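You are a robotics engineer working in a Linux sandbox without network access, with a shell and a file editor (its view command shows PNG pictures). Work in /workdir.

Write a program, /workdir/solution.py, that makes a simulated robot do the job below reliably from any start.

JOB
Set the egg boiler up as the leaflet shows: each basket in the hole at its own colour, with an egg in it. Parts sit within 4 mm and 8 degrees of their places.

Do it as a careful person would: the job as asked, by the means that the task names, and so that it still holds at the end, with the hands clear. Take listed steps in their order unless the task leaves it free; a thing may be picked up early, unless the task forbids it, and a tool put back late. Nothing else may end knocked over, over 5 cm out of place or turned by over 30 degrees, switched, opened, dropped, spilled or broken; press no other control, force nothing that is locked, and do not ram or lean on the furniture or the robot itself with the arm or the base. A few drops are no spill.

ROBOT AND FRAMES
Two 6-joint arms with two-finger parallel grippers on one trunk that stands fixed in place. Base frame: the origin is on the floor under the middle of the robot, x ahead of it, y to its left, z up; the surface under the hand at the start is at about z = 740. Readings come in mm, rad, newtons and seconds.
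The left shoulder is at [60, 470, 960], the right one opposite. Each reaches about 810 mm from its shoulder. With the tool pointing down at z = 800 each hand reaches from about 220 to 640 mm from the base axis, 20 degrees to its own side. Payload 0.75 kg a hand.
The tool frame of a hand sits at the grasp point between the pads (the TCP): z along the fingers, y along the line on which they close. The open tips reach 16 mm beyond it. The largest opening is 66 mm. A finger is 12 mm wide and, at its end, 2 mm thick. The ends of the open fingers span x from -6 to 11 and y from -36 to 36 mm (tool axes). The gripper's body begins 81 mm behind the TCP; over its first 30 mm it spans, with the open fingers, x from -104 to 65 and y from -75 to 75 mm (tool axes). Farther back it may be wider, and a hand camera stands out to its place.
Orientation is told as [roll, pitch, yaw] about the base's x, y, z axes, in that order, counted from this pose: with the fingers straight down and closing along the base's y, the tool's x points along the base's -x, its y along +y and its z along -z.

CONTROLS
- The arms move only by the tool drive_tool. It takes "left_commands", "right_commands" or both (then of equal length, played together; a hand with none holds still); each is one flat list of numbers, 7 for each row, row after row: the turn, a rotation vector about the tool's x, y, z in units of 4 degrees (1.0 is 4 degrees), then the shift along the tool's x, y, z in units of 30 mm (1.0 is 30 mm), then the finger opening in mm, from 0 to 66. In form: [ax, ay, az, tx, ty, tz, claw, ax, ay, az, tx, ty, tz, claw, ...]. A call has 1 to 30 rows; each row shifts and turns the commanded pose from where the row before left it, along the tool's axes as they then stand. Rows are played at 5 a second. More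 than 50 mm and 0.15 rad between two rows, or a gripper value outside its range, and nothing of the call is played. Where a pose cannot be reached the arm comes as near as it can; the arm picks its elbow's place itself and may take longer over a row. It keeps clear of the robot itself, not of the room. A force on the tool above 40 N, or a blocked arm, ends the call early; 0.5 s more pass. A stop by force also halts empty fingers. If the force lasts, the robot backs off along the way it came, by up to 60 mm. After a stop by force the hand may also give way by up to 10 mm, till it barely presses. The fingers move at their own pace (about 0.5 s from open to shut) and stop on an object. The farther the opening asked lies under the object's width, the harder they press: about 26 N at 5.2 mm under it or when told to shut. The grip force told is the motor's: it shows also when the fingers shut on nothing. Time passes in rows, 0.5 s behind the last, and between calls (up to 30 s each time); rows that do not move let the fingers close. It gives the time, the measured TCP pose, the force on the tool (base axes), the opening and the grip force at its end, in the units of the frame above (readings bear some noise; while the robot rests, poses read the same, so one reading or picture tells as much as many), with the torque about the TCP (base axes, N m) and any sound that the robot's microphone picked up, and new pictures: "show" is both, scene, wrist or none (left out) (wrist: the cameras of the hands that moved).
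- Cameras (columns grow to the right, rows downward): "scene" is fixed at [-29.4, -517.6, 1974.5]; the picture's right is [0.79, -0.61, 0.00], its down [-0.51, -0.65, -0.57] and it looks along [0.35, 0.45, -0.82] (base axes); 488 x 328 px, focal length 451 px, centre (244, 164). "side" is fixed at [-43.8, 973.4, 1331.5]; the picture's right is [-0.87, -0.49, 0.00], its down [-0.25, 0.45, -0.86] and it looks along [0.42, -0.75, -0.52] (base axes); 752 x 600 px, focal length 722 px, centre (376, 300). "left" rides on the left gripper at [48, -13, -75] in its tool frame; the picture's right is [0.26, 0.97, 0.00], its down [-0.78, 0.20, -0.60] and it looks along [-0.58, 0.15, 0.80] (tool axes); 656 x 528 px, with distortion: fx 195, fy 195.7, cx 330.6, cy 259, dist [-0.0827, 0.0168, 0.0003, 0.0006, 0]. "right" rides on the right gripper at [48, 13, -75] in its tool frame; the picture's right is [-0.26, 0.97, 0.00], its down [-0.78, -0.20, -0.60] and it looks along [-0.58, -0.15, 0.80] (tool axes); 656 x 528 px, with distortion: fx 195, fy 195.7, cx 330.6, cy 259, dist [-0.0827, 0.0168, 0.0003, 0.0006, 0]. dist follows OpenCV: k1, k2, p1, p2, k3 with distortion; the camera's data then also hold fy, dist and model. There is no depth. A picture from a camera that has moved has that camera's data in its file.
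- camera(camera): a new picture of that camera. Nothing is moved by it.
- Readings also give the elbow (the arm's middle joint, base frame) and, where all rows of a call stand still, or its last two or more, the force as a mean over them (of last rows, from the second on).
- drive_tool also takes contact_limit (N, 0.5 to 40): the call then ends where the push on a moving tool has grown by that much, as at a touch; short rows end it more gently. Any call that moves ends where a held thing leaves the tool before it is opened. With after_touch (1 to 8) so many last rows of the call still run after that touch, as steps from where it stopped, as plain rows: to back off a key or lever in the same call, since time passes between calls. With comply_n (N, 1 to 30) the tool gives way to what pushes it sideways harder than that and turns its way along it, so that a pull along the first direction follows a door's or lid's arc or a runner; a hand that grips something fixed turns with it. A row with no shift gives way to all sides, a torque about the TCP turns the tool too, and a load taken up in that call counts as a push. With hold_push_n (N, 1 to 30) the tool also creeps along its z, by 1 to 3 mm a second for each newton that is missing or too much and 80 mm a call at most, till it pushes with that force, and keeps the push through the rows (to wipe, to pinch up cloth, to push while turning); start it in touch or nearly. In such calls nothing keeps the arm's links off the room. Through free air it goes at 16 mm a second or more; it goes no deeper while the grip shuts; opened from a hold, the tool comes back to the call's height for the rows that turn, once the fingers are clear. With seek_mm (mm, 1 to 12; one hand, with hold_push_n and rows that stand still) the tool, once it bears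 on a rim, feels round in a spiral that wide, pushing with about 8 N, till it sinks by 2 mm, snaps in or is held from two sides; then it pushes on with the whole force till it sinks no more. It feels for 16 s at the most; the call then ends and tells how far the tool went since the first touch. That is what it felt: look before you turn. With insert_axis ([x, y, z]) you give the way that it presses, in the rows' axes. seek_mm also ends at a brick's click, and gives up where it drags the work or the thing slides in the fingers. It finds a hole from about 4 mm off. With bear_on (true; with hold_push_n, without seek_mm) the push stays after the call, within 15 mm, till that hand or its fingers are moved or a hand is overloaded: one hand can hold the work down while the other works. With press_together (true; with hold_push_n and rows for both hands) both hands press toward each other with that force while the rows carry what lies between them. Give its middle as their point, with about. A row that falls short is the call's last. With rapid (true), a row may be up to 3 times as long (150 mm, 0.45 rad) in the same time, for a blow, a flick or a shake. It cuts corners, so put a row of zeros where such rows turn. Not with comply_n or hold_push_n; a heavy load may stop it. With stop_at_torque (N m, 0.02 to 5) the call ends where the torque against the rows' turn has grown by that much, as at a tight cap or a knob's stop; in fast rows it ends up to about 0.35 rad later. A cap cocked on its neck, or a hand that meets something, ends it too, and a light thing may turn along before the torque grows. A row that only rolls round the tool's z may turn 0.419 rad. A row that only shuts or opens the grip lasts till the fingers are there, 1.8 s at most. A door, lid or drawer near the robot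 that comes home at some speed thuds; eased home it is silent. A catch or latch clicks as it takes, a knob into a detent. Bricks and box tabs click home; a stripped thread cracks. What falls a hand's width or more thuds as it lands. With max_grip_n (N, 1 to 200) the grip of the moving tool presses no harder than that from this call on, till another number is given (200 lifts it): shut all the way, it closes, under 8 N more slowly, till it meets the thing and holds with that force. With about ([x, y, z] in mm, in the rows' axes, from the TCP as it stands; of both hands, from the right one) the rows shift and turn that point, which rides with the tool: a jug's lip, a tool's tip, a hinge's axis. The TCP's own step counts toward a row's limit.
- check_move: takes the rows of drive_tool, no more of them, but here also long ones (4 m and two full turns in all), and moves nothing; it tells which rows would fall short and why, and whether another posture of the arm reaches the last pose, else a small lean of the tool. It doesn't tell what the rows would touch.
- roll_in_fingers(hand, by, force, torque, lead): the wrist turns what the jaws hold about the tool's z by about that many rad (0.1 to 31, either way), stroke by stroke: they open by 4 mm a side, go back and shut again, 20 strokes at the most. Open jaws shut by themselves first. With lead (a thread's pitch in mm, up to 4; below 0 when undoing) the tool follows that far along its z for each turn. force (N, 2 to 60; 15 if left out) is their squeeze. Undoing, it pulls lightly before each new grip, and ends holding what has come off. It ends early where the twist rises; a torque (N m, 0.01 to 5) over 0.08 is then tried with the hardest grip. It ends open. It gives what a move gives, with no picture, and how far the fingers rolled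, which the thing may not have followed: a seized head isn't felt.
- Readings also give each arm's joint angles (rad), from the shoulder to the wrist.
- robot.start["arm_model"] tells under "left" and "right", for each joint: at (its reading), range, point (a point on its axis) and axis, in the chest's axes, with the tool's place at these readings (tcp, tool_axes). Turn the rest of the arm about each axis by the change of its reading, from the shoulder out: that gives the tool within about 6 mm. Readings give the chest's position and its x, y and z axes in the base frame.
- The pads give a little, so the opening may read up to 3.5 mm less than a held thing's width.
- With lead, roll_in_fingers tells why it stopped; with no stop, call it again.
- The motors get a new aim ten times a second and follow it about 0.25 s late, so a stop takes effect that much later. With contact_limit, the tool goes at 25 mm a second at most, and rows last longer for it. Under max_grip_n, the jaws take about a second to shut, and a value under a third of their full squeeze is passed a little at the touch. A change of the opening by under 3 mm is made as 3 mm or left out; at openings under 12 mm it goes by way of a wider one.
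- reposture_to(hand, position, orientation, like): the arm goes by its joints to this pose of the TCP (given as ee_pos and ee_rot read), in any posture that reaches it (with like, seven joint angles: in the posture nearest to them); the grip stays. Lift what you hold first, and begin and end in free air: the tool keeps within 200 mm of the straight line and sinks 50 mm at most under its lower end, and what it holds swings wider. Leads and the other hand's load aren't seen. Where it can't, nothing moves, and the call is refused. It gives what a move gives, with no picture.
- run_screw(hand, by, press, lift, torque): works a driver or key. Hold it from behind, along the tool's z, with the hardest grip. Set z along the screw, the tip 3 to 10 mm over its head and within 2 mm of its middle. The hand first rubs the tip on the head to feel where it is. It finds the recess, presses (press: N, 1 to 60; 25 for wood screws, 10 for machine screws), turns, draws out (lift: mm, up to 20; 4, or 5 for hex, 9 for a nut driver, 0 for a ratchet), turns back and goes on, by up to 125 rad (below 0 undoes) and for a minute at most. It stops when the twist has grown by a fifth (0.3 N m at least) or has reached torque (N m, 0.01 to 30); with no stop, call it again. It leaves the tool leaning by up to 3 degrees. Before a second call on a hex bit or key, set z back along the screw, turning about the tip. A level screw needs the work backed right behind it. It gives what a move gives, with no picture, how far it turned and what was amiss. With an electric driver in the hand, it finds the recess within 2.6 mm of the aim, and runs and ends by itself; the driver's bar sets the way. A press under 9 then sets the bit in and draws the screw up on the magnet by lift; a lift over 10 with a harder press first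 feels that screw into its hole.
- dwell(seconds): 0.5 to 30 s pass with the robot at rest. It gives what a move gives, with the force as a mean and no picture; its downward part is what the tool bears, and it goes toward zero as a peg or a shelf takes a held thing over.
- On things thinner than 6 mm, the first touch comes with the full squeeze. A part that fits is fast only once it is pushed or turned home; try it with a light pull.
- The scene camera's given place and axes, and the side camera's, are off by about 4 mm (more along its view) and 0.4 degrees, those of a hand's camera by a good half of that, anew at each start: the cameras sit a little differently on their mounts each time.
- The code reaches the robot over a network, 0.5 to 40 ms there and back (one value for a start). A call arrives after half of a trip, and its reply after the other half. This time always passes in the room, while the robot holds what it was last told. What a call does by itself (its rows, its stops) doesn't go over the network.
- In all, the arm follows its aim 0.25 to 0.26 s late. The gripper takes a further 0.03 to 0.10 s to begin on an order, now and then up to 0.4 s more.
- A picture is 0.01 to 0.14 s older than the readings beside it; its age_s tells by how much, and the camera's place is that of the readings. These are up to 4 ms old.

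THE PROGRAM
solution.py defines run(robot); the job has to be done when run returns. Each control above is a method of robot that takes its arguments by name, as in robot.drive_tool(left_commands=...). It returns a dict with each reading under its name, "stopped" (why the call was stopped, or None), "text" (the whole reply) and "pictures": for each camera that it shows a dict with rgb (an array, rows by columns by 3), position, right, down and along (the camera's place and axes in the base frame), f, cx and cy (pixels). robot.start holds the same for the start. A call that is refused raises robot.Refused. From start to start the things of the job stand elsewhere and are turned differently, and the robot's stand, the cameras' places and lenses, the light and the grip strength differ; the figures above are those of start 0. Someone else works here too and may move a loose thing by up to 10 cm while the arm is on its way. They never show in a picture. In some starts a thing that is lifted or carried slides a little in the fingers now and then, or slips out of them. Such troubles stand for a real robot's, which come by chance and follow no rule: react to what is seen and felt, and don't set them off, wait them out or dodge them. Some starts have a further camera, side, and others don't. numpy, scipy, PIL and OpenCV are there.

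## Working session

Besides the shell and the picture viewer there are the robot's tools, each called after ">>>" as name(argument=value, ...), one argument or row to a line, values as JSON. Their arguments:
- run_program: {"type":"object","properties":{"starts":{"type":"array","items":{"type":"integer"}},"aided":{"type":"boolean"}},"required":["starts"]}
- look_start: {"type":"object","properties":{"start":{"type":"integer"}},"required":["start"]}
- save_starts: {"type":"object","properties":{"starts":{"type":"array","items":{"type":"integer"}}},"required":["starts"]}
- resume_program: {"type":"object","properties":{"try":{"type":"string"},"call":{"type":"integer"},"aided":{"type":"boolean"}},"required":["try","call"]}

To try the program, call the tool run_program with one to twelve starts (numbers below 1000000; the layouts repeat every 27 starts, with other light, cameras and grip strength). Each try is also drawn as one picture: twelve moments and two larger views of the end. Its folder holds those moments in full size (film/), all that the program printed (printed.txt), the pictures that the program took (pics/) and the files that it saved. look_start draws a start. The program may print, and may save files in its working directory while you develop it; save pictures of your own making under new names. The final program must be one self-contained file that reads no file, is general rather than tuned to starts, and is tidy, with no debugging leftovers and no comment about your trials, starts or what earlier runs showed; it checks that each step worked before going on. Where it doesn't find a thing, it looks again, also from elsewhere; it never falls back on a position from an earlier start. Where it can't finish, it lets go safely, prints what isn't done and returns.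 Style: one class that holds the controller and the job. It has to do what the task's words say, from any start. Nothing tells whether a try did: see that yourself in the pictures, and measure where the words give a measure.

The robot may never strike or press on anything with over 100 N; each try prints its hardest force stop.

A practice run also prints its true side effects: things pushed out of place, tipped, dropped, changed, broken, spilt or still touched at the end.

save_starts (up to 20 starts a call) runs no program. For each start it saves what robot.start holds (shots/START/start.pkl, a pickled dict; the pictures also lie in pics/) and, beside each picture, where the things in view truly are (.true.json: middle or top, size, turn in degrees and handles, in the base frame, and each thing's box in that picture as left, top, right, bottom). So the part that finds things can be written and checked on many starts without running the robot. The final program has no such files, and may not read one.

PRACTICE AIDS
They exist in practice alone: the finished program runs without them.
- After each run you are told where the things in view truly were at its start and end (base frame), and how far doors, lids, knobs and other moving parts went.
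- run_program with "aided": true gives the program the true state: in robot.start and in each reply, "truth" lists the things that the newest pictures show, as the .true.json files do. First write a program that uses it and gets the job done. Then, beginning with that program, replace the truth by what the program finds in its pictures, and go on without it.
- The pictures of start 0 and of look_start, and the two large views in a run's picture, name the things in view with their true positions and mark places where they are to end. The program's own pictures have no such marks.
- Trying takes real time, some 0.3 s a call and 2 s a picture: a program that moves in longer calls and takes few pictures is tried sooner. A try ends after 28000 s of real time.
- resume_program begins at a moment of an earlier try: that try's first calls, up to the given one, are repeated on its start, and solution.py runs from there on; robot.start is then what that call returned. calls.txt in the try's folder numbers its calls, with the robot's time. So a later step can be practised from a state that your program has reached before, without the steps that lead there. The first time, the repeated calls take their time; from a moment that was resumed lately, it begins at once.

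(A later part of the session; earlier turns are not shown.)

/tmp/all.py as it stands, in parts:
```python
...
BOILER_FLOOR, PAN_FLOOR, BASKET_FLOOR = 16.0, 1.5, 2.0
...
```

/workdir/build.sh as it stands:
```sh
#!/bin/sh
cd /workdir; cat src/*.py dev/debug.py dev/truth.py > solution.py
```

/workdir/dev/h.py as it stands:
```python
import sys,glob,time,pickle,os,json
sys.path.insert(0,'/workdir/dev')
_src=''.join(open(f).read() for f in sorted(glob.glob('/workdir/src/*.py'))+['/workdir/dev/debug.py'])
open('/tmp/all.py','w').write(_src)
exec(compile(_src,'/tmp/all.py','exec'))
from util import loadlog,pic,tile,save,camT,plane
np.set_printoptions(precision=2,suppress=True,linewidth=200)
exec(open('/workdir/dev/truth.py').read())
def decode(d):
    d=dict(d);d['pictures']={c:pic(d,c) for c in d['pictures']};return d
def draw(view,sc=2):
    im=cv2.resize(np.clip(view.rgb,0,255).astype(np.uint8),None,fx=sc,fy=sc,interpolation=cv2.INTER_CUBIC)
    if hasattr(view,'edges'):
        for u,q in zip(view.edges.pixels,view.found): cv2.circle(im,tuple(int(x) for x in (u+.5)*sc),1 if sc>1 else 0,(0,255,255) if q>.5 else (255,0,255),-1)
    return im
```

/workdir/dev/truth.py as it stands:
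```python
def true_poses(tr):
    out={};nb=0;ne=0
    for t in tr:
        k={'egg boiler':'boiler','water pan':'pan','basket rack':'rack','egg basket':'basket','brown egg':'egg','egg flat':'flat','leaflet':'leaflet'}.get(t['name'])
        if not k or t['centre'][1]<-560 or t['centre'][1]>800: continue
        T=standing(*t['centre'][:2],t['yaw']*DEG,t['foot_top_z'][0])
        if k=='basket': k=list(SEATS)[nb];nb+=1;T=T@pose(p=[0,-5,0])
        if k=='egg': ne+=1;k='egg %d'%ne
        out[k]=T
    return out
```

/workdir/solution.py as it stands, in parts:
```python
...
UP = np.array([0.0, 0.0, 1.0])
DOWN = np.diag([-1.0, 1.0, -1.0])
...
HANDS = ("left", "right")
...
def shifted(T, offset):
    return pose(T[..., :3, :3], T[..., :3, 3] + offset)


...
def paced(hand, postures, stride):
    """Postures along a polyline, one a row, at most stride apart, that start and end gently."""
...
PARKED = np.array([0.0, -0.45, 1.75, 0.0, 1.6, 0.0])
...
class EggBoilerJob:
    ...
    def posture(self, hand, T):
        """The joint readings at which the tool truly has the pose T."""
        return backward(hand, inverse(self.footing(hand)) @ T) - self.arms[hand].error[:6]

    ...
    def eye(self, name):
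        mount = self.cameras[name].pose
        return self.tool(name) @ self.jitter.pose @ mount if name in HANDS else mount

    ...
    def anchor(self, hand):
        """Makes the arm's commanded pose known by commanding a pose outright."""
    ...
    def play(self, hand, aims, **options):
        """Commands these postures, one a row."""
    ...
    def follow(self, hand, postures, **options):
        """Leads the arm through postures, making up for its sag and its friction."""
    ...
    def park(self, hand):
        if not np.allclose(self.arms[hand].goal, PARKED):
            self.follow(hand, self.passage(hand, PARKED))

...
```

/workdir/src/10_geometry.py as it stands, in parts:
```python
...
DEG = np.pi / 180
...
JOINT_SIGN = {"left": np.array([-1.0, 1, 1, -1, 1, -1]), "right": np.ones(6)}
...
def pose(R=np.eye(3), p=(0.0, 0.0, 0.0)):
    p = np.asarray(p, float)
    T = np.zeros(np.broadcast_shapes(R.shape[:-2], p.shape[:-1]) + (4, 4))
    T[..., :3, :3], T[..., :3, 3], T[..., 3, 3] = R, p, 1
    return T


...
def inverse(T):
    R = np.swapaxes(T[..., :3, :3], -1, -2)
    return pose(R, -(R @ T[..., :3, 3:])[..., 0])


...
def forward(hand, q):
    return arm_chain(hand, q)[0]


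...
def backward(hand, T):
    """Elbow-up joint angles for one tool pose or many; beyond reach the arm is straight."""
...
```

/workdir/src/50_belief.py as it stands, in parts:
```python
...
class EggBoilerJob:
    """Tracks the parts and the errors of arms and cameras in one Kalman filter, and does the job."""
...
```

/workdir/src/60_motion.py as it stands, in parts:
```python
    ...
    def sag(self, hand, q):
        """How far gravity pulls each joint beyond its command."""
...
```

>>> run_program(
  starts=[0,21,14],
  aided=true,
)

```text
start 0: the program ran to its end; ended at 835 s after 678 calls; force stops 0; side effects: none; picture: runs/006_start0/film.png
truly, at the start (base frame, mm): egg boiler middle [533.0, 197.0, 774.0], turned -82.0 degrees; water pan middle [528.0, 542.0, 775.0], turned -89.0 degrees; basket rack middle [354.0, 554.0, 786.0], turned -81.0 degrees; egg basket middle [348.0, 70.0, 791.0], turned 107.0 degrees; egg basket middle [319.0, -36.0, 791.0], turned -124.0 degrees; egg basket middle [346.0, 326.0, 791.0], turned 38.0 degrees; egg basket middle [373.0, -157.0, 791.0], turned 94.0 degrees; egg basket middle [344.0, 215.0, 791.0], turned 146.0 degrees; egg basket middle [433.0, -58.0, 791.0], turned -171.0 degrees; brown egg middle [517.0, -24.0, 772.0], turned -90.0 degrees; brown egg middle [517.0, -90.0, 772.0], turned -90.0 degrees; brown egg middle [506.0, -235.0, 768.0], turned 33.0 degrees; brown egg middle [583.0, -24.0, 772.0], turned -90.0 degrees; brown egg middle [583.0, -90.0, 772.0], turned -90.0 degrees; brown egg middle [722.0, -169.0, 768.0], turned 48.0 degrees; egg flat middle [550.0, -90.0, 749.0], turned -90.0 degrees
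truly, at the end (base frame, mm): egg boiler middle [533.0, 197.0, 774.0], turned -82.0 degrees; water pan middle [532.0, 196.0, 795.0], turned -82.0 degrees; basket rack middle [531.0, 197.0, 810.0], turned -81.0 degrees; egg basket middle [559.0, 265.0, 815.0], turned -82.0 degrees; egg basket middle [569.0, 202.0, 815.0], turned -82.0 degrees; egg basket middle [579.0, 140.0, 815.0], turned -89.0 degrees; egg basket middle [482.0, 253.0, 815.0], turned 104.0 degrees; egg basket middle [492.0, 191.0, 815.0], turned 98.0 degrees; egg basket middle [503.0, 129.0, 815.0], turned 102.0 degrees; brown egg middle [554.0, 264.0, 796.0], turned -117.0 degrees; brown egg middle [576.0, 139.0, 796.0], turned 6.0 degrees; brown egg middle [497.0, 192.0, 796.0], turned -153.0 degrees; brown egg middle [565.0, 201.0, 796.0], turned -40.0 degrees; brown egg middle [486.0, 253.0, 796.0], turned 115.0 degrees; brown egg middle [507.0, 130.0, 796.0], turned -37.0 degrees
il:57/0.72 egg6:41/0.62
[642 781] release [ 0.1 -0.4  0.3 -0.3 -0.2 -0. ] [-3.1, -4.8, 2.1]
[645 784] look right boil:124/0.75 pan:6/0.44 yell:7/0.54 egg6:45/0.58
[645 784] placed [-0.8 -1.2  0.1 -2.  -0.6  0.1]
[645 784] route egg 6 left 3.13 43
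[645 784] way [[ 0.  0.  0.] [ 0.  0. 12.] [ 0.  0. 24.] [ 0.  0. 36.] [ 0.  0. 48.]]
[648 796] look left boil:8/0.73 flat:37/0.84 egg6:29/0.71
[649 798] settle [-0.2  1.5  2.1] [-0.   0.2 -0.1]
[650 798] look left flat:32/0.85 egg6:31/0.69
[651 800] settle [ 1.4 -0.8  4.2] [-0.7 -0.2 -0.1]
[652 800] settle [1.1 1.2 4.2] [-0.2 -0.1 -0. ]
[653 801] settle [1.  1.  4.3] [-0.2 -0.2  0.1]
[654 802] settle [ 1.9 -2.3  6.4] [-0.7 -0.3  0.2]
[655 803] settle [ 0.6 -1.7  3.5] [-0.4 -0.1 -0. ]
[656 803] settle [ 0.1 -1.9  2.9] [-0.2 -0.1 -0. ]
[658 804] look left egg6:35/0.68
[659 806] width 40.70 10.20
[660 806] look left egg6:33/0.70
[662 808] look left boil:12/0.77 flat:37/0.86 egg6:33/0.74
[662 808] in hand [ 0.2 -0.7 -1.   1.7  1.1  1. ]
[662 808] place 6.20 purple [0. 0. 4.]
[662 808] way [[  0.    0.    0. ] [  0.    0.   12. ] [  3.    0.   24. ] [  4.5   0.   36. ] [  4.5   0.   48. ] [  4.5   0.   60. ] [  4.5   0.   72. ] [  4.5   0.   84. ] [  4.5   0.   96. ] [  4.5   0.  108. ]]
[665 816] look left boil:114/0.78 pan:41/0.66 rack:63/0.60 flat:42/0.84 red:22/0.83 yell:23/0.68 whit:15/0.72 purp:40/0.51 egg1:11/0.67 egg4:12/0.71 egg6:33/0.77
[666 818] settle [-0.3 -0.8  3.3] [-0.1 -0.5 -0.3]
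[667 818] look left boil:121/0.77 pan:46/0.66 rack:63/0.61 flat:42/0.84 red:20/0.84 yell:17/0.76 whit:20/0.70 purp:44/0.56 egg1:11/0.66 egg3:4/0.69 egg4:7/0.69 egg6:33/0.77
[669 821] look left boil:58/0.83 pan:35/0.61 rack:51/0.56 flat:25/0.86 red:14/0.81 yell:36/0.67 gree:14/0.37 whit:12/0.63 purp:46/0.41 egg2:15/0.74 egg4:21/0.66 egg6:33/0.73
[669 821] settle [-0.3  0.1  2.5] [-0.8  0.8  0.3]
[670 824] settle [-1.7 -1.8 -1.6] [ 0.2  0.1 -0. ]
[671 824] settle [-1.2 -2.1  0.7] [ 0.1 -0.  -0.1]
[672 825] settle [-1.2 -2.1  0.7] [ 0.1 -0.  -0.1]
[674 826] look left boil:32/0.71 pan:35/0.62 rack:45/0.60 flat:22/0.80 yell:23/0.70 gree:14/0.28 whit:9/0.54 purp:46/0.36 egg2:14/0.70 egg3:3/0.50 egg4:25/0.65 egg6:33/0.72
[674 826] release [ 1.   2.  -0.8 -0.2  0.4  0.5] [-1.0, 2.7, 8.3]
[677 831] look left boil:117/0.77 pan:42/0.67 rack:87/0.71 flat:43/0.85 red:26/0.83 yell:30/0.81 gree:11/0.38 whit:21/0.60 purp:39/0.56 egg1:15/0.74 egg2:10/0.79 egg3:17/0.63 egg4:14/0.73 egg6:28/0.72
[677 831] placed [ 1.6  1.  -1.2  0.7  0.2  0.4]

start 21: the program ran to its end; ended at 65 s after 57 calls; force stops 0; side effects: none; picture: runs/006_start21/film.png
truly, at the start (base frame, mm): egg boiler middle [475.0, 67.0, 774.0], turned -93.0 degrees; water pan middle [561.0, 480.0, 775.0], turned 121.0 degrees; basket rack middle [325.0, 391.0, 786.0], turned -93.0 degrees; egg basket middle [277.0, 1.0, 791.0], turned 4.0 degrees; egg basket middle [358.0, -248.0, 791.0], turned -64.0 degrees; egg basket middle [302.0, 164.0, 791.0], turned 93.0 degrees; egg basket middle [406.0, -386.0, 791.0], turned 93.0 degrees; egg basket middle [293.0, 83.0, 791.0], turned -104.0 degrees; egg basket middle [328.0, -139.0, 791.0], turned -58.0 degrees; brown egg middle [454.0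, -127.0, 772.0], turned -90.0 degrees; brown egg middle [454.0, -193.0, 772.0], turned -90.0 degrees; brown egg middle [454.0, -259.0, 772.0], turned -90.0 degrees; brown egg middle [520.0, -128.0, 772.0], turned -90.0 degrees; brown egg middle [602.0, -216.0, 768.0], turned 157.0 degrees; brown egg middle [558.0, -401.0, 768.0], turned -171.0 degrees; egg flat middle [487.0, -193.0, 749.0], turned -90.0 degrees
truly, at the end (base frame, mm): egg boiler middle [475.0, 67.0, 774.0], turned -93.0 degrees; water pan middle [475.0, 68.0, 795.0], turned 87.0 degrees; basket rack middle [351.0, 368.0, 786.0], turned -80.0 degrees; egg basket middle [277.0, 1.0, 791.0], turned 4.0 degrees; egg basket middle [358.0, -248.0, 791.0], turned -64.0 degrees; egg basket middle [302.0, 164.0, 791.0], turned 93.0 degrees; egg basket middle [406.0, -386.0, 791.0], turned 93.0 degrees; egg basket middle [293.0, 83.0, 791.0], turned -104.0 degrees; egg basket middle [328.0, -139.0, 791.0], turned -58.0 degrees; brown egg middle [454.0, -127.0, 772.0], turned -90.0 degrees; brown egg middle [454.0, -193.0, 772.0], turned -90.0 degrees; brown egg middle [454.0, -259.0, 772.0], turned -90.0 degrees; brown egg middle [520.0, -128.0, 772.0], turned -90.0 degrees; brown egg middle [602.0, -216.0, 768.0], turned 157.0 degrees; brown egg middle [558.0, -401.0, 768.0], turned -171.0 degrees
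 settle [ 0.5 -1.2  1.8] [-0.4 -0.2 -0.1]
[50 58] settle [1.1 0.3 1.8] [ 0.1 -0.4  0.1]
[52 58] look left boil:85/0.69 pan:13/0.57 rack:218/0.84 red:20/0.79 yell:10/0.79 gree:40/0.79 blue:9/0.78 whit:30/0.69 purp:19/0.75 egg3:3/0.39 egg6:3/0.85
[53 60] width 11.60 33.10
[54 60] look left boil:51/0.63 pan:3/0.57 rack:200/0.84 blue:9/0.78
[56 62] look left boil:59/0.64 pan:4/0.72 rack:200/0.84 yell:3/0.74 blue:10/0.81 egg3:4/0.81
[56 62] in hand [ 0.6  0.5 -0.9 -0.4  0.1 -0.3]
[56 62] place 0.27 pan [0.  0.  1.5]
[56 62] way [[ 0.   0.   0. ] [ 0.   0.  12. ] [ 0.   0.  24. ] [-1.5  0.  36. ] [-1.5  0.  48. ] [-1.5  0.  60. ] [-3.   0.  72. ] [-3.   0.  84. ]]
STOP clock: 64.7
left_ee_pos: [379.3, 345.1, 939.0]
left_ee_rot: [0.005, 0.016, -1.143]
left_ft_force: [-0.9, 0.7, -0.6]
left_torque: [-0.01, -0.09, 0.05]
left_gripper_width: 0.0
left_grasp_force: 26.3
left_joint angles: [0.382, 0.031, 0.0, 1.948, -0.017, 1.169, -0.754]
left_elbow: [124.1, 444.0, 1257.8]
right_ee_pos: [318.3, -469.4, 1145.1]
right_ee_rot: [-0.004, -0.246, 0.002]
right_ft_force: [0.0, -0.5, -0.4]
right_torque: [0.06, -0.05, 0.05]
right_gripper_width: 66.0
right_grasp_force: 0.2
right_joint angles: [0.005, -0.456, 0.0, 1.745, -0.005, 1.607, 0.003]
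right_elbow: [-18.2, -470.1, 1256.1]
left joints allow a turn about the tool's z of: [2.269, -3.665]
chest position: [0.0, 0.1, 960.0]
chest axes: [[1.0, 0.0, 0.0], [0.0, 1.0, 0.0], [0.0, 0.0, 1.0]]
stopped in row 7 (left hand): the held thing left the tool; the commanded pose is now the measured one
Traceback (most recent call last):
  File "solution.py", line 1067, in run
    rec.job.run()
    ~~~~~~~~~~~^^
  File "solution.py", line 1006, in run
    self.fit(T["rack"], T["pan"])
    ~~~~~~~~^^^^^^^^^^^^^^^^^^^^^
  File "solution.py", line 993, in fit
    if self.place(route.hand, route.stations) is goal:
       ~~~~~~~~~~^^^^^^^^^^^^^^^^^^^^^^^^^^^^
  File "solution.py", line 949, in place
    self.travel(hand, self.near_posture(hand, shifted(target(), way[-1]), self.posture(hand, target())))
    ~~~~~~~~~~~^^^^^^^^^^^^^^^^^^^^^^^^^^^^^^^^^^^^^^^^^^^^^^^^^^^^^^^^^^^^^^^^^^^^^^^^^^^^^^^^^^^^^^^^^
  File "solution.py", line 749, in travel
    self.follow(hand, self.passage(hand, goal))
    ~~~~~~~~~~~^^^^^^^^^^^^^^^^^^^^^^^^^^^^^^^^
  File "solution.py", line 735, in follow
    self.play(hand, aims, **options)
    ~~~~~~~~~^^^^^^^^^^^^^^^^^^^^^^^
  File "solution.py", line 725, in play
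    raise Setback("stopped")
<run_path>.Setback: stopped

start 14: the program ran to its end; ended at 591 s after 480 calls; force stops 1, the hardest at 47 N; side effects: eb egg3 is still touched; picture: runs/006_start14/film.png
truly, at the start (base frame, mm): egg boiler middle [478.0, 307.0, 774.0], turned -90.0 degrees; water pan middle [579.0, 658.0, 775.0], turned 85.0 degrees; basket rack middle [336.0, 576.0, 786.0], turned -78.0 degrees; egg basket middle [298.0, 136.0, 791.0], turned -143.0 degrees; egg basket middle [335.0, -19.0, 791.0], turned -60.0 degrees; egg basket middle [297.0, 386.0, 791.0], turned -116.0 degrees; egg basket middle [324.0, -146.0, 791.0], turned 113.0 degrees; egg basket middle [294.0, 252.0, 791.0], turned 13.0 degrees; egg basket middle [377.0, 107.0, 791.0], turned 0.0 degrees; brown egg middle [467.0, 76.0, 772.0], turned -90.0 degrees; brown egg middle [467.0, 10.0, 772.0], turned -90.0 degrees; brown egg middle [500.0, -173.0, 768.0], turned -45.0 degrees; brown egg middle [600.0, 83.0, 768.0], turned 103.0 degrees; brown egg middle [533.0, 10.0, 772.0], turned -90.0 degrees; brown egg middle [637.0, -31.0, 768.0], turned 38.0 degrees; egg flat middle [500.0, 10.0, 749.0], turned -90.0 degrees
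truly, at the end (base frame, mm): egg boiler middle [473.0, 307.0, 774.0], turned -90.0 degrees; water pan middle [474.0, 307.0, 795.0], turned 90.0 degrees; basket rack middle [475.0, 306.0, 810.0], turned -89.0 degrees; egg basket middle [512.0, 369.0, 815.0], turned -100.0 degrees; egg basket middle [513.0, 307.0, 815.0], turned -84.0 degrees; egg basket middle [514.0, 244.0, 815.0], turned -88.0 degrees; egg basket middle [437.0, 369.0, 815.0], turned 90.0 degrees; egg basket middle [437.0, 305.0, 815.0], turned 92.0 degrees; egg basket middle [437.0, 242.0, 815.0], turned 95.0 degrees; brown egg middle [508.0, 368.0, 796.0], turned -51.0 degrees; brown egg middle [509.0, 306.0, 796.0], turned -72.0 degrees; brown egg middle [344.0, -85.0, 760.0], turned -127.0 degrees; brown egg middle [441.0, 369.0, 796.0], turned -83.0 degrees; brown egg middle [509.0, 245.0, 796.0], turned -73.0 degrees; brown egg middle [442.0, 305.0, 796.0], turned -105.0 degrees; egg flat middle [499.0, 11.0, 749.0], turned -90.0 degrees
 4.4]
[469 572] look right boil:23/0.86 flat:34/0.84 egg3:33/0.78
[469 572] placed [ 0.4 -0.5  0.3 -0.8 -0.1  0.2]
[469 572] route egg 3 left 3.69 43
[469 572] way [[ 0.  0.  0.] [ 0.  0. 12.] [ 0.  0. 24.] [ 0.  0. 36.] [ 0.  0. 48.]]
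[472 583] look left boil:54/0.55 flat:28/0.82 egg3:29/0.10
[473 585] settle [ 0.4  3.  -3.3] [ 0.4  0.2 -0.1]
[474 586] settle [ 1.4  1.  -0.5] [-0.  0.  0.]
[475 586] look left boil:34/0.55 flat:20/0.85 egg3:31/0.06
[476 588] settle [ -2.    5.6 -16.9] [1.4 0.5 0. ]
[477 589] settle [ -4.8   7.3 -16.9] [ 2.1  1.1 -0. ]
[478 590] settle [ -5.2   6.8 -16.8] [2.  1.3 0.5]
[479 590] settle [ -2.    5.3 -14.7] [1.4 0.8 0.1]
STOP clock: 591.4
left_ee_pos: [310.4, -63.9, 796.9]
left_ee_rot: [0.026, 0.269, 1.642]
left_ft_force: [0.4, 0.5, 5.6]
left_torque: [0.01, -0.21, 0.03]
left_gripper_width: 57.0
left_grasp_force: 0.0
left_joint angles: [1.089, 0.866, 0.0, 1.114, 0.164, 0.929, 2.642]
left_elbow: [184.0, 232.9, 1109.0]
right_ee_pos: [317.9, -469.8, 1144.2]
right_ee_rot: [0.002, -0.244, 0.0]
right_ft_force: [0.2, -0.6, -0.7]
right_torque: [-0.01, 0.0, -0.02]
right_gripper_width: 51.4
right_grasp_force: 0.1
right_joint angles: [0.0, -0.456, 0.0, 1.749, 0.002, 1.606, 0.0]
right_elbow: [-19.1, -469.9, 1255.9]
left joints allow a turn about the tool's z of: [5.585, -0.349]
chest position: [-0.1, 0.1, 960.2]
chest axes: [[1.0, 0.0, 0.0001], [0.0, 1.0, -0.0001], [-0.0001, 0.0001, 1.0]]
stops so far: 1, the hardest at 47 N
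stopped in row 1 (left hand): the force on the tool passed its limit at 47 N (the readings are from after the stop); the commanded pose is now the measured one
Traceback (most recent call last):
  File "solution.py", line 1067, in run
    rec.job.run()
    ~~~~~~~~~~~^^
  File "solution.py", line 1011, in run
    self.fit(egg, T[colour])
    ~~~~~~~~^^^^^^^^^^^^^^^^
  File "solution.py", line 992, in fit
    self.pick(thing, route)
    ~~~~~~~~~^^^^^^^^^^^^^^
  File "solution.py", line 914, in pick
    self.settle(hand, target())
    ~~~~~~~~~~~^^^^^^^^^^^^^^^^
  File "solution.py", line 764, in settle
    self.glide(hand, [target])
    ~~~~~~~~~~^^^^^^^^^^^^^^^^
  File "solution.py", line 742, in glide
    self.follow(hand, paced(hand, postures, stride))
    ~~~~~~~~~~~^^^^^^^^^^^^^^^^^^^^^^^^^^^^^^^^^^^^^
  File "solution.py", line 735, in follow
    self.play(hand, aims, **options)
    ~~~~~~~~~^^^^^^^^^^^^^^^^^^^^^^^
  File "solution.py", line 725, in play
    raise Setback("stopped")
<run_path>.Setback: stopped
```

View /workdir/runs/006_start0/film.png

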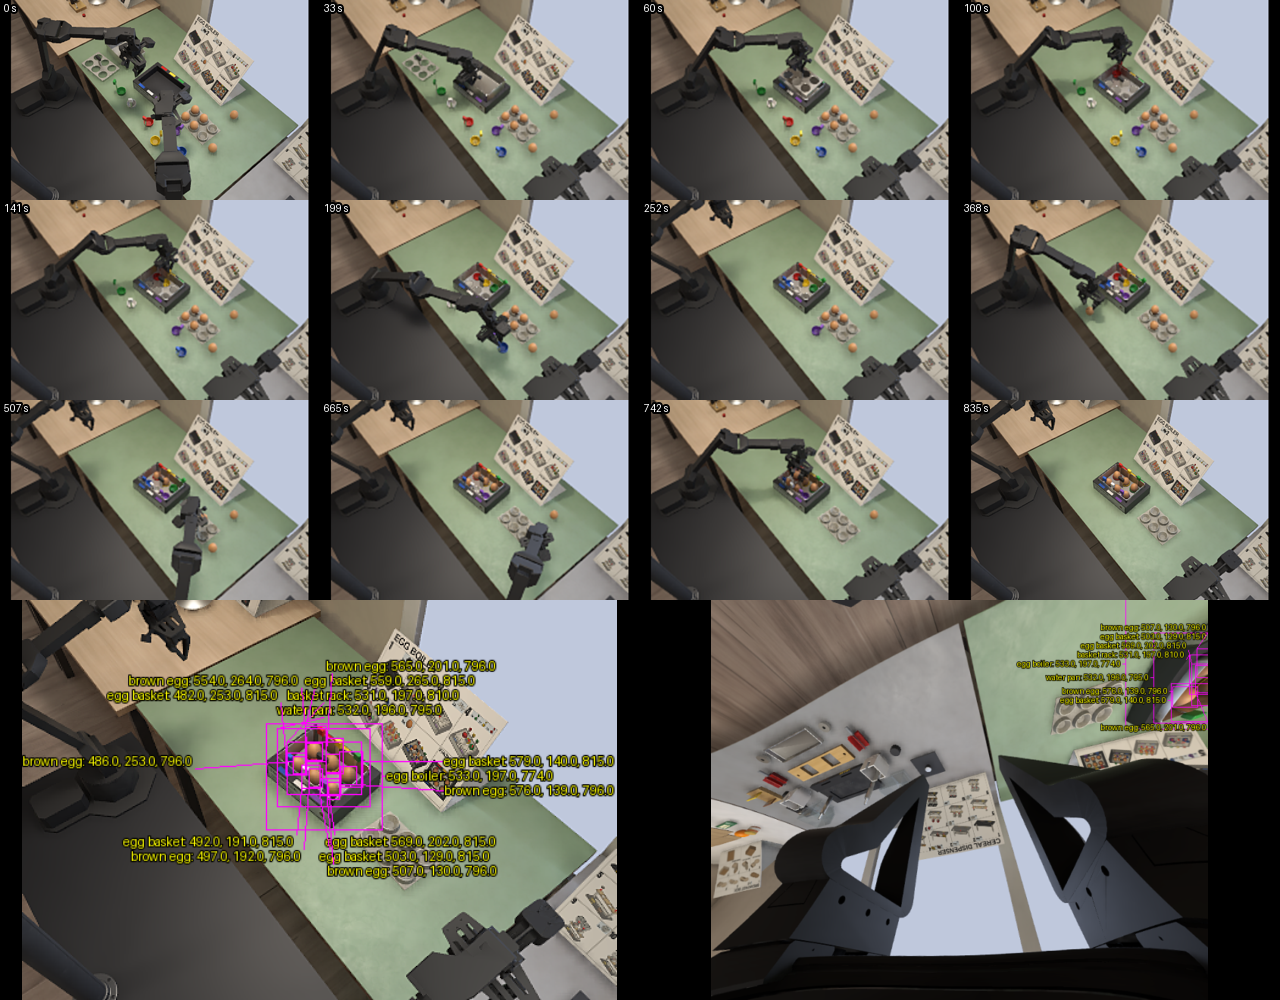

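```bash
cd /workdir
grep -v " way " runs/006_start0/printed.txt | sed 's/look left.*/look/' | head -90; grep -E "route|placed|release|in hand|width" runs/006_start14/printed.txt | head -90
```

```text
[5 10] look scene boil:118/0.70 pan:44/0.77 rack:82/0.73 flat:28/0.76 red:21/0.79 yell:24/0.83 gree:21/0.85 blue:23/0.81 whit:20/0.79 purp:22/0.82 egg1:9/0.84 egg2:9/0.86 egg3:9/0.82 egg4:8/0.86 egg5:9/0.86 egg6:9/0.83
[6 10] look right boil:94/0.75 flat:33/0.78 blue:55/0.80 purp:52/0.79 egg1:15/0.84 egg2:15/0.84 egg3:13/0.74 egg4:12/0.84 egg5:11/0.84
[7 10] look
[8 10] look side boil:217/0.76 pan:139/0.76 rack:270/0.86 flat:12/0.86 red:37/0.78 yell:41/0.82 gree:54/0.79 blue:25/0.84 whit:49/0.73 purp:39/0.79 egg1:11/0.77 egg2:10/0.84 egg3:12/0.80 egg4:11/0.81 egg5:9/0.84 egg6:15/0.71
[8 10] route pan left 1.07 2
[10 15] look
[11 16] settle [-1.   0.1 -0.6] [-0.3  0.   0.1]
[12 16] look
[13 18] settle [-0.3  0.3 -1.3] [-0.   0.   0.1]
[14 19] settle [-0.3  0.3  0.2] [-0.  -0.   0.1]
[15 19] look
[16 21] width 3.00 26.30
[17 21] look
[19 23] look
[19 23] in hand [ 1.4  2.7  4.2 -2.1  0.5  0.2]
[19 23] place 0.65 boiler [ 0.  0. 16.]
[21 27] look
[22 28] settle [1.1 1.5 5.3] [-0.4 -0.3 -0. ]
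[23 28] settle [ 2.1 -1.2  6.4] [-0.6 -0.7  0.5]
[24 29] settle [ 2.9 -1.8  6.4] [-0.7 -0.9  0.2]
[25 30] settle [ 2.1 -0.7  5.8] [-0.4 -0.7  0.1]
[26 31] settle [1.1 0.1 1.6] [ 0.  -0.3  0.1]
[27 31] look
[29 33] look
[29 33] settle [ -2.6   1.6 -10. ] [ 0.9  1.  -0.2]
[30 34] settle [-1.2  1.  -4.2] [ 0.5  0.3 -0.2]
[31 35] settle [-1.6  0.3 -2.7] [ 0.3  0.4 -0.2]
[32 36] settle [ 0.1 -0.8  1.9] [-0.2 -0.3  0.3]
[33 38] settle [ 0.4  1.1 -1.1] [0.1 0.  0.3]
[34 38] settle [1.5 1.6 1.3] [-0.2 -0.   0.2]
[35 39] settle [1.5 1.6 1.3] [-0.2 -0.   0.2]
[37 40] look
[37 40] release [ 0.7 -1.3  2.   0.3 -2.  -0.2] [-3.7, 0.4, 1.2]
[40 43] look
[40 43] placed [ 0.5  0.5  3.   0.2 -2.2  0.4]
[40 43] route rack left 0.34 12
[42 47] look
[43 49] settle [-0.3 -1.2 -0.8] [-0.   0.  -0.1]
[44 49] look
[45 51] settle [-0.3 -0.6 -0.2] [0.1 0.1 0.1]
[46 51] look
[47 52] width 11.50 25.50
[48 52] look
[50 54] look
[50 54] in hand [ 1.  -0.4 -0.3  0.2 -0.4 -0. ]
[50 54] place 0.17 pan [0.  0.  1.5]
[52 59] look
[53 60] settle [-1.6  0.6  0.4] [-0.2 -0.   0.2]
[54 60] settle [-2.   0.8  0.4] [-0.1  0.1  0.2]
[55 61] settle [-0.7  0.   3.7] [-0.3 -0.2  0. ]
[56 61] look
[58 64] look
[58 64] settle [ 2.1 -0.5 -1. ] [ 0.5  0.4 -0.2]
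[59 65] settle [ 1.8 -1.9  2.3] [-0.3 -0.2 -0.1]
[60 66] settle [-0.1 -0.8  0.8] [-0.3 -0.2 -0.1]
[61 68] settle [-1.7  0.5 -4.8] [0.1 0.3 0.1]
[62 68] settle [-3.4  0.3 -3.4] [ 0.4  0.7 -0. ]
[63 69] settle [-3.   0.1 -3. ] [ 0.5  0.7 -0.1]
[65 70] look
[65 70] release [-0.7  0.2  3.9 -0.6  1.8  0.3] [1.9, 0.2, 10.5]
[68 73] look
[68 73] placed [-3.2  0.3  3.8 -0.3  1.8  0.3]
[68 73] route red left 0.35 12
[70 80] look
[71 81] settle [-0.6  0.9 -1.7] [ 0.1 -0.   0. ]
[72 81] look
[73 83] settle [-0.5  0.9 -3.3] [ 0.1 -0.  -0.1]
[74 84] settle [-0.4  0.  -0.9] [ 0.1  0.1 -0. ]
[75 84] look
[76 85] width 10.80 26.30
[77 85] look
[79 87] look
[79 87] in hand [-0.4  1.   0.8 -0.3 -0.1 -1.7]
[79 87] place 0.20 rack [-63.  34.   0.]
[81 94] look
[82 95] settle [ 0.7 -1.6  3.7] [-0.2 -0.4  0.1]
[83 96] settle [ 0.1 -1.4  2.5] [-0.2 -0.2 -0.3]
[84 96] look
[86 99] look
[86 99] settle [-0.2 -1.4 -0.1] [-0.2 -0.3 -0.5]
[87 100] settle [-0.2 -1.4 -0.1] [-0.2 -0.3 -0.3]
[88 100] settle [-1.2 -1.   2.5] [-0.1  0.  -0.1]
[89 101] settle [-0.7  0.   3.1] [-0.1  0.  -0. ]
[90 102] settle [0.2 0.2 3.1] [-0.2 -0.2  0. ]
[91 103] settle [1.8 0.  4.3] [-0.2 -0.6  0.2]
[93 105] settle [ -1.9   1.6 -10.7] [0.6 1.  0.3]
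[94 106] settle [-0.3  0.6 -3.3] [0.2 0.6 0.1]
[95 107] settle [ 1.8 -0.2  2.2] [-0.2 -0.2 -0.3]
[97 108] look
[97 108] release [-2.4  0.1 -1.1 -0.1  0.4 -0.2] [-6.0, 2.9, -0.8]
[8 9] route pan left 1.07 2
[16 21] width 2.90 32.70
[19 23] in hand [ 1.7 -4.5  3.3  3.8  0.4 -0.2]
[37 41] release [ 1.4  2.8  4.9  1.  -2.  -0.4] [-5.9, 6.0, -1.4]
[40 45] placed [-1.8  1.2  1.9 -0.6 -2.7  0.1]
[40 45] route rack left 0.32 12
[47 56] width 11.50 32.50
[50 59] in hand [-0.1 -0.2 -1.2  0.1 -0.1  0.3]
[65 74] release [ 1.2 -2.1  5.8  0.1  2.4 -0.1] [4.0, -1.9, 13.6]
[68 78] placed [-1.6 -0.8  4.3  0.2  2.6  0.2]
[68 78] route red left 0.30 12
[81 91] width 10.90 33.40
[84 93] in hand [-1.   0.3  0.4  0.5 -1.  -2.8]
[98 109] release [ 1.9 -0.7 12.7  0.6  2.   1.9] [3.2, -0.5, 34.1]
[101 113] placed [ 2.2 -1.7  8.3 -2.8  1.   2.6]
[101 113] route yellow left 0.38 12
[114 128] width 10.90 33.00
[117 130] in hand [-0.5 -0.5 -5.  -0.3 -1.2  2. ]
[128 145] release [ 0.5  0.9 -0.8 -0.  -0.4  0.6] [-6.4, 2.1, 2.9]
[131 148] placed [ 0.8  1.4 -0.6  0.6 -0.7  0.2]
[131 148] route green left 0.33 12
[144 164] width 10.80 33.10
[147 166] in hand [ 0.  -0.5 -0.5  0.6 -2.4 -4.7]
[156 177] release [ 0.6 -0.  -1.5 -0.3 -0.5 -2. ] [1.3, -0.8, 2.4]
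[159 181] placed [-0.4 -0.5 -5.1 -1.2 -0.1 -3.1]
[159 181] route blue left 0.98 12
[173 197] width 11.10 33.30
[176 199] in hand [-2.1  0.6 -2.  -0.6 -0.1 -1.2]
[187 214] release [ 0.3  0.8 -0.3 -0.5 -0.1  0.3] [-2.2, 1.0, 5.0]
[190 217] placed [-0.5 -0.7 -2.5  1.   0.1  3.5]
[190 217] route white left 0.31 12
[199 230] width 10.90 32.70
[202 232] in hand [-1.4  0.3 -5.1 -1.  -2.5  2.4]
[216 248] release [ 1.1 -1.1  3.5  0.6 -0.1  0.5] [-4.6, 0.1, 21.9]
[219 251] placed [-1.3 -0.6 -0.1  0.5  1.9  0.9]
[219 251] route purple left 0.30 12
[227 262] width 10.80 33.20
[230 264] in hand [-0.9 -0.4  2.5  0.4 -0.4  2.5]
[242 278] release [-0.2 -1.8  1.5 -0.4 -0.2  0.6] [-0.7, -1.2, 7.7]
[245 281] placed [-0.1 -1.   0.1  1.   1.1  2.4]
[245 281] route egg 1 left 3.52 43
[256 300] width 41.20 8.20
[259 302] in hand [ 2.2 -0.  -1.7  0.1  0.9 -0.1]
[271 316] release [-0.6 -0.   0.1  0.1  0.4 -0.1] [0.4, -1.1, 2.1]
[274 322] placed [-0.2  0.3  2.3  0.2  0.6 -0.1]
[274 322] route egg 2 left 2.61 43
[288 338] width 40.90 8.00
[291 340] in hand [ 1.6 -0.3 -4.1  0.5  1.5 -0.1]
[306 357] release [ 1.8  0.1  0.1  0.2 -0.5 -0.3] [2.1, -0.7, 0.7]
[309 361] placed [ 2.3 -1.3  0.6  1.3  0.9 -0.3]
[309 361] route egg 5 left 4.78 43
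[324 379] width 40.50 7.70
[327 382] in hand [-2.8  0.9 -0.8 -1.7 -5.8  1.2]
[339 397] release [ 1.  -0.4  0.3  0.2 -1.1  0.9] [-2.9, 0.8, 3.4]
[342 402] placed [-0.4  1.4  2.  -0.5 -0.8  0.9]
[342 402] route egg 4 left 4.35 43
[356 420] width 41.10 8.30
[359 423] in hand [ 2.1 -0.5 -3.7  1.   0.3  0.5]
[371 440] release [ 1.4 -0.7  0.2 -0.9 -1.7 -0.7] [-3.0, 1.1, 5.8]
[374 445] placed [ 2.5 -0.4  2.3 -1.4 -0.7 -0.6]
[374 445] route egg 6 right 6.85 43
[385 464] width 41.50 8.50
[388 467] in hand [-0.3  0.5  1.9 -1.5 -0.9  1.6]
[397 477] release [-0.1 -0.8  0.2 -0.7  0.1  0.1] [-3.0, -3.4, 2.2]
[400 481] placed [ 0.4 -0.3  0.3 -2.6 -0.2  0.1]
[400 481] route egg 6 left 1.67 43
[411 500] width 41.20 8.40
[414 502] in hand [ 0.1 -1.1 -0.8  3.   2.1  0.5]
[429 521] release [ 0.8  0.8  0.3  0.2 -0.5  0.5] [0.4, -0.5, 1.8]
[432 526] placed [ 2.2  0.2 -1.   0.9  0.3  0.4]
[432 526] route egg 3 right 6.57 43
[446 546] width 40.40 8.10
[449 548] in hand [ 0.9  0.8 -2.1 -1.7  1.1 -0.7]
[466 568] release [-0.1 -0.6  0.   0.1  0.   0.2] [1.2, 1.5, 4.4]
[469 572] placed [ 0.4 -0.5  0.3 -0.8 -0.1  0.2]
[469 572] route egg 3 left 3.69 43
left_gripper_width: 57.0
right_gripper_width: 51.4
    self.pick(thing, route)
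```

```bash
cd /workdir && cat >> dev/h.py <<'EOF'
def load(run): return pickle.load(open('/workdir/runs/%s/log.pkl'%run,'rb'))
def jq(r,h): return np.delete(r[h+'_joint angles'],2)*JOINT_SIGN[h]
def aims_of(e,h):
    rows=np.reshape(e['args'][h+'_commands'],(-1,7));T=forward(h,e['aim'][h]);out=[T]
    for r in rows[::-1]:
        T=T@inverse(pose(Rotation.from_rotvec(r[:3]*4*DEG).as_matrix(),r[3:6]*30));out.append(T)
    return backward(h,np.array(out[::-1]))
EOF
cat > dev/s1.py <<'EOF'
from h import *
first,L=load('006_start0');job=EggBoilerJob(Record(start=decode(first)))
np.set_printoptions(precision=0,suppress=True,linewidth=200,formatter={'float':lambda x:'%4.0f'%x})
prev=None
for k,e in enumerate(L[:135]):
    if e['call']!='drive_tool' or 'left_commands' not in e['args']: continue
    h='left';q=jq(e['reply'],h);A=aims_of(e,h)
    if prev is not None and k>40: print('%3d %2d'%(k+1,len(A)-1),'daim',np.clip((A[-1]-A[0])*1e3,-999,999),'dq',np.clip((q-prev)*1e3,-999,999),'lag',(A[-1]+job.sag(h,q)-q)*1e3,'sag',job.sag(h,q)[1:3]*1e3)
    prev=q
EOF
cd dev && python3 s1.py
```

```text
 43  5 daim [  -0   77   32    2  -87   -1] dq [   0   56   30    1  -80   -4] lag [  -1   12    8   -2   -5    1] sag [  11    6]
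 45  5 daim [  -0   62   25    1  -87   -2] dq [   0   63   26   -3  -89    5] lag [  -2   11    7    3   -3   -5] sag [  11    5]
 47  2 daim [   0    0    0    0    0    0] dq [   0    1    0    2    0    0] lag [  -2   10    7    1   -3   -5] sag [  11    5]
 49  6 daim [  -1 -140  -68   -1  179    1] dq [   0 -122  -49   -4  174    2] lag [  -3   -9  -12    3    2   -7] sag [  10    6]
 51 18 daim [-836  656 -999   20  514 -825] dq [-838  656 -999   23  524 -827] lag [  -1    2    7   -0   -9   -5] sag [  21    7]
 53  1 daim [  -0   -0    1    1    0   -1] dq [   0    0   -2    0    0    0] lag [  -1    1   10    0   -9   -5] sag [  21    7]
 54  1 daim [   0   -7   11   -1   -6   -2] dq [   0    0    0    0   -2    0] lag [  -1   -5   21   -1  -12   -7] sag [  21    7]
 55  1 daim [   0   -7   11   -1   -4   -2] dq [   0    0   11    0   -5   -2] lag [  -1  -12   21   -2  -11   -7] sag [  21    7]
 57 10 daim [   2   54  118    2 -162   -2] dq [   0   30  134   -2 -175  -10] lag [   1   12    4    2    2    1] sag [  21    7]
 59  1 daim [  -1   13  -32    4   21    1] dq [   0   14  -14    7   16    0] lag [  -0   12  -14   -1    7    2] sag [  21    7]
 60  1 daim [  -0    2   -9   -2    3    2] dq [   0    7  -18    0   11    1] lag [  -0    7   -5   -3   -1    3] sag [  21    7]
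 61  7 daim [   2   32   35    1  -61   -0] dq [   2   25   18   -2  -54    4] lag [  -1   14   12    0   -8   -2] sag [  21    7]
 62  1 daim [  -1    2    7    0   -6   -2] dq [   2    0    5    0  -14    0] lag [  -3   17   14    0    0   -3] sag [  21    7]
 63  1 daim [  -2    2    4    0    4   -2] dq [   0   -2    5    0   -4   -2] lag [  -5   21   13    0    8   -3] sag [  21    7]
 64  1 daim [  -2    4    0    0    7   -0] dq [   0   -2    0    2    9   -7] lag [  -7   26   14   -2    6    4] sag [  21    7]
 66  2 daim [   0    0    0    0    0    0] dq [  -9   12    4    0    5    0] lag [   2   14   10   -2    0    4] sag [  21    7]
 67  9 daim [   2  -68  -99   -1  132    7] dq [   2  -33  -82   -2  127   11] lag [   2  -20   -7   -1    5   -0] sag [  21    7]
 69 25 daim [-465 -143  334  -39 -156  999] dq [-461 -178  318  -38 -151  999] lag [  -2   12    9   -0    1   -1] sag [  19    7]
 71  5 daim [   0   33   31   -1  -63    2] dq [   0   35   26    0  -53    0] lag [  -1   10   14   -1   -9    1] sag [  19    7]
 73  6 daim [   0   36   25   -1  -60    0] dq [   0   33   24    0  -57   -2] lag [  -1   13   14   -2  -12    4] sag [  20    7]
 74  1 daim [  -0    2    6    0   -7    0] dq [   0    0    9    2  -11    0] lag [  -1   15   11   -3   -8    4] sag [  20    7]
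 76  2 daim [   0    0    0    0    0    0] dq [   0    2    2   -2   -2    2] lag [  -1   13    9   -1   -6    2] sag [  20    7]
 78  6 daim [  -0  -89  -70    1  130   -3] dq [   0  -58  -56    0  124    3] lag [  -1  -18   -5   -1   -0   -4] sag [  19    7]
 80 28 daim [ 632  241 -606   26  365 -999] dq [ 632  243 -615   24  369 -999] lag [  -1  -17    5   -1   -5   -2] sag [  22    7]
 82  2 daim [   1    0    4    1   -0  -20] dq [   0   -5   13    0   -7  -16] lag [  -1  -12   -4    1    1   -6] sag [  22    7]
 83  1 daim [  -1   -1   -7   -1    3   -2] dq [   0    0   -4    0    1   -7] lag [  -2  -13   -7   -0    3   -2] sag [  22    7]
 85  9 daim [   0   42  128    3 -144  -14] dq [   0   19  117    2 -136  -16] lag [  -2    9    5    0   -5    0] sag [  22    7]
 87  1 daim [  -1   -9    7   -1   -8    6] dq [   0    0    0    0    0    4] lag [  -3    0   11   -1  -13    2] sag [  22    7]
 88  1 daim [  -1   -3    5   -1   -7    2] dq [   0    2    5    0  -12    2] lag [  -5   -5   12   -2   -7    2] sag [  22    7]
 89  1 daim [  -1   -4    2   -1    2    0] dq [  -2    0    2    0   -2    0] lag [  -4   -9   12   -3   -4    2] sag [  22    7]
 90  1 daim [   0   -4    1   -1    3    0] dq [  -1    0    0    0    4    0] lag [  -3  -13   12   -4   -4    3] sag [  22    7]
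 91  1 daim [   1   -4    1   -1    0    0] dq [   0    0    4   -2    3    3] lag [  -2  -17    9   -3   -7   -0] sag [  22    7]
 92  1 daim [   1   -4   -2    0   -2   -2] dq [   0   -6    1   -3   -5    2] lag [  -2  -16    6    0   -4   -4] sag [  22    7]
 93  7 daim [   1   28   44    1  -64   -1] dq [   1    2   37    0  -61    0] lag [  -2   10   13    1   -6   -5] sag [  22    7]
 94  1 daim [   0   12    2    3   -0   -4] dq [  -1    7   12    5   -9   -5] lag [  -1   15    3   -1    3   -4] sag [  22    7]
 95  1 daim [   1    7   -6   -1    6   -0] dq [   0    9    2    0    4   -7] lag [   0   14   -5   -2    4    3] sag [  22    7]
 96  1 daim [   1    1   -7   -1    3    5] dq [   1    2   -4   -3    5    5] lag [   0   13   -8   -0    3    3] sag [  22    7]
 98  2 daim [   0    0    0    0    0    0] dq [   0    0    0    1    3    2] lag [   0   13   -8   -1   -0    1] sag [  22    7]
 99  9 daim [  -1  -62  -98    1  131   -0] dq [   0  -41  -82    0  121    1] lag [  -1   -8  -25   -1   10   -0] sag [  22    7]
101 15 daim [-657  139 -119 -173  -75   95] dq [-658  128 -164 -169  -44   91] lag [  -1    4   20   -3  -20    4] sag [  23    7]
103  5 daim [  -1   13   67   -1  -67    9] dq [   0    3   74   -2  -82   12] lag [  -1   14   13   -2   -5    0] sag [  23    7]
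104  1 daim [  -0    2    6    1   -2   -2] dq [   0    9    5    0    5   -1] lag [  -1    7   13   -1  -12   -1] sag [  23    7]
106  5 daim [  -0   20   40   -1  -61    8] dq [   0   12   49    0  -69    5] lag [  -2   15    5   -2   -4    3] sag [  23    7]
107  1 daim [  -0    2   -3    0   -0    1] dq [   0    0    0    0   -2    0] lag [  -2   17    1   -2   -3    3] sag [  23    7]
109  2 daim [   0    0    0    0    0    0] dq [   0    0    0    0   -4    3] lag [  -2   17    1   -2    1    0] sag [  23    7]
111  6 daim [  -0  -60 -103    6  131  -26] dq [   0  -24  -91    0  128  -22] lag [  -2  -19  -10    4    5   -4] sag [  23    7]
113 18 daim [ 622   47 -340   22  276 -161] dq [ 616   19 -351   26  277 -173] lag [   4    9    1   -0    4    8] sag [  23    7]
115  3 daim [   9    1    3  -31   -1  -22] dq [  13    0   14  -27    2  -12] lag [   0   10  -10   -4    1   -2] sag [  23    7]
117 14 daim [  -2  -77  409    0 -334   56] dq [   0  -59  405    1 -339   48] lag [  -2   -9   -6   -5    6    6] sag [  23    7]
119  1 daim [  -5    8  -24    7   15  -12] dq [  -2   -2   -3    0    7    0] lag [  -5    1  -27    2   14   -5] sag [  23    7]
120  1 daim [  -2    1  -12    3    5   -4] dq [  -4   -2  -30    0   20   -7] lag [  -3    5   -9    4   -1   -3] sag [  23    7]
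121  1 daim [   1    3    9    3   -9    1] dq [   0    2    5    2  -13    0] lag [  -2    5   -5    5    4   -2] sag [  23    7]
122  1 daim [   1    1    6    1    1    1] dq [   0    0    7    7    0   -3] lag [  -1    6   -6   -1    4    2] sag [  23    7]
123  7 daim [   1   25   58   -4  -68   15] dq [   0    7   61   -5  -71   16] lag [  -1   24   -9    0    7    1] sag [  23    7]
124  1 daim [   1    8   -7   -2    5   -1] dq [   0   10   -3    0    3    0] lag [  -0   22  -14   -2    9    0] sag [  23    7]
125  1 daim [   1    1   -5   -2    3   -1] dq [   0    4   -7    0    6    0] lag [   1   19  -12   -4    5   -1] sag [  23    7]
126  1 daim [   1   -2   -0   -2   -2   -1] dq [   0    5  -13    0    7    0] lag [   1   12    0   -6   -3   -2] sag [  23    7]
128  2 daim [   0    0    0    0    0    0] dq [   2    0   -1   -4   -4    3] lag [  -1   12    1   -2    1   -5] sag [  23    7]
129  8 daim [  -0  -48 -122    6  140  -27] dq [   0  -24 -100    2  131  -26] lag [  -1  -13  -21    3   10   -6] sag [  23    7]
131 13 daim [-271 -915  999  619 -592  525] dq [-274 -929  999  609 -576  517] lag [   2  -13    9    8   -7    2] sag [   9    6]
133  5 daim [   1   85   31   35  -82  -58] dq [   4   63   33   40  -87  -47] lag [  -1   10    6    4   -3   -9] sag [  10    5]
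135  6 daim [   2   70   23   46  -81  -68] dq [   7   72   23   46  -81  -63] lag [  -6    9    6    4   -3  -14] sag [  10    5]
```

```bash
cd /workdir && cat > dev/exp2.py <<'EOF'
def exp(self):
    h='left'
    for hand in HANDS: self.anchor(hand)
    for hand in HANDS: self.park(hand)
    far=self.robot.start['left_ee_pos'][0]==367.9
    T=pose(DOWN,[650 if far else 500,470,930]);q=self.posture(h,T)
    self.follow(h,paced(h,[PARKED,q],30));arm=self.arms[h]
    for dz in (-30,30,-30,30):
        T=shifted(forward(h,arm.aim),dz*UP)
        self.play(h,np.linspace(arm.aim,backward(h,T),5)[1:])
        for k in range(4): self.robot.dwell(seconds=0.5)
    for j in range(6):
        for s in (1,-1):
            for k in range(20 if j in (1,2) else 12):
                self.play(h,[arm.aim+s*np.eye(6)[j]*0.002]*2)
    for k in range(8):
        a=arm.aim+np.random.normal(size=6)*.03
        self.play(h,[a]*4)
        amp=np.array([4,20,14,8,8,8])*1e-3
        self.play(h,[a+amp*x for x in (1.2,1.2,-1.1,-1.1,1,1,-.9,-.9,.8,.8,-.7,-.7,.6,.6,-.5,-.5,0,0)])
EggBoilerJob.run=exp
EOF
./build.sh; cat dev/exp2.py >> solution.py
```

```text
(no output)
```

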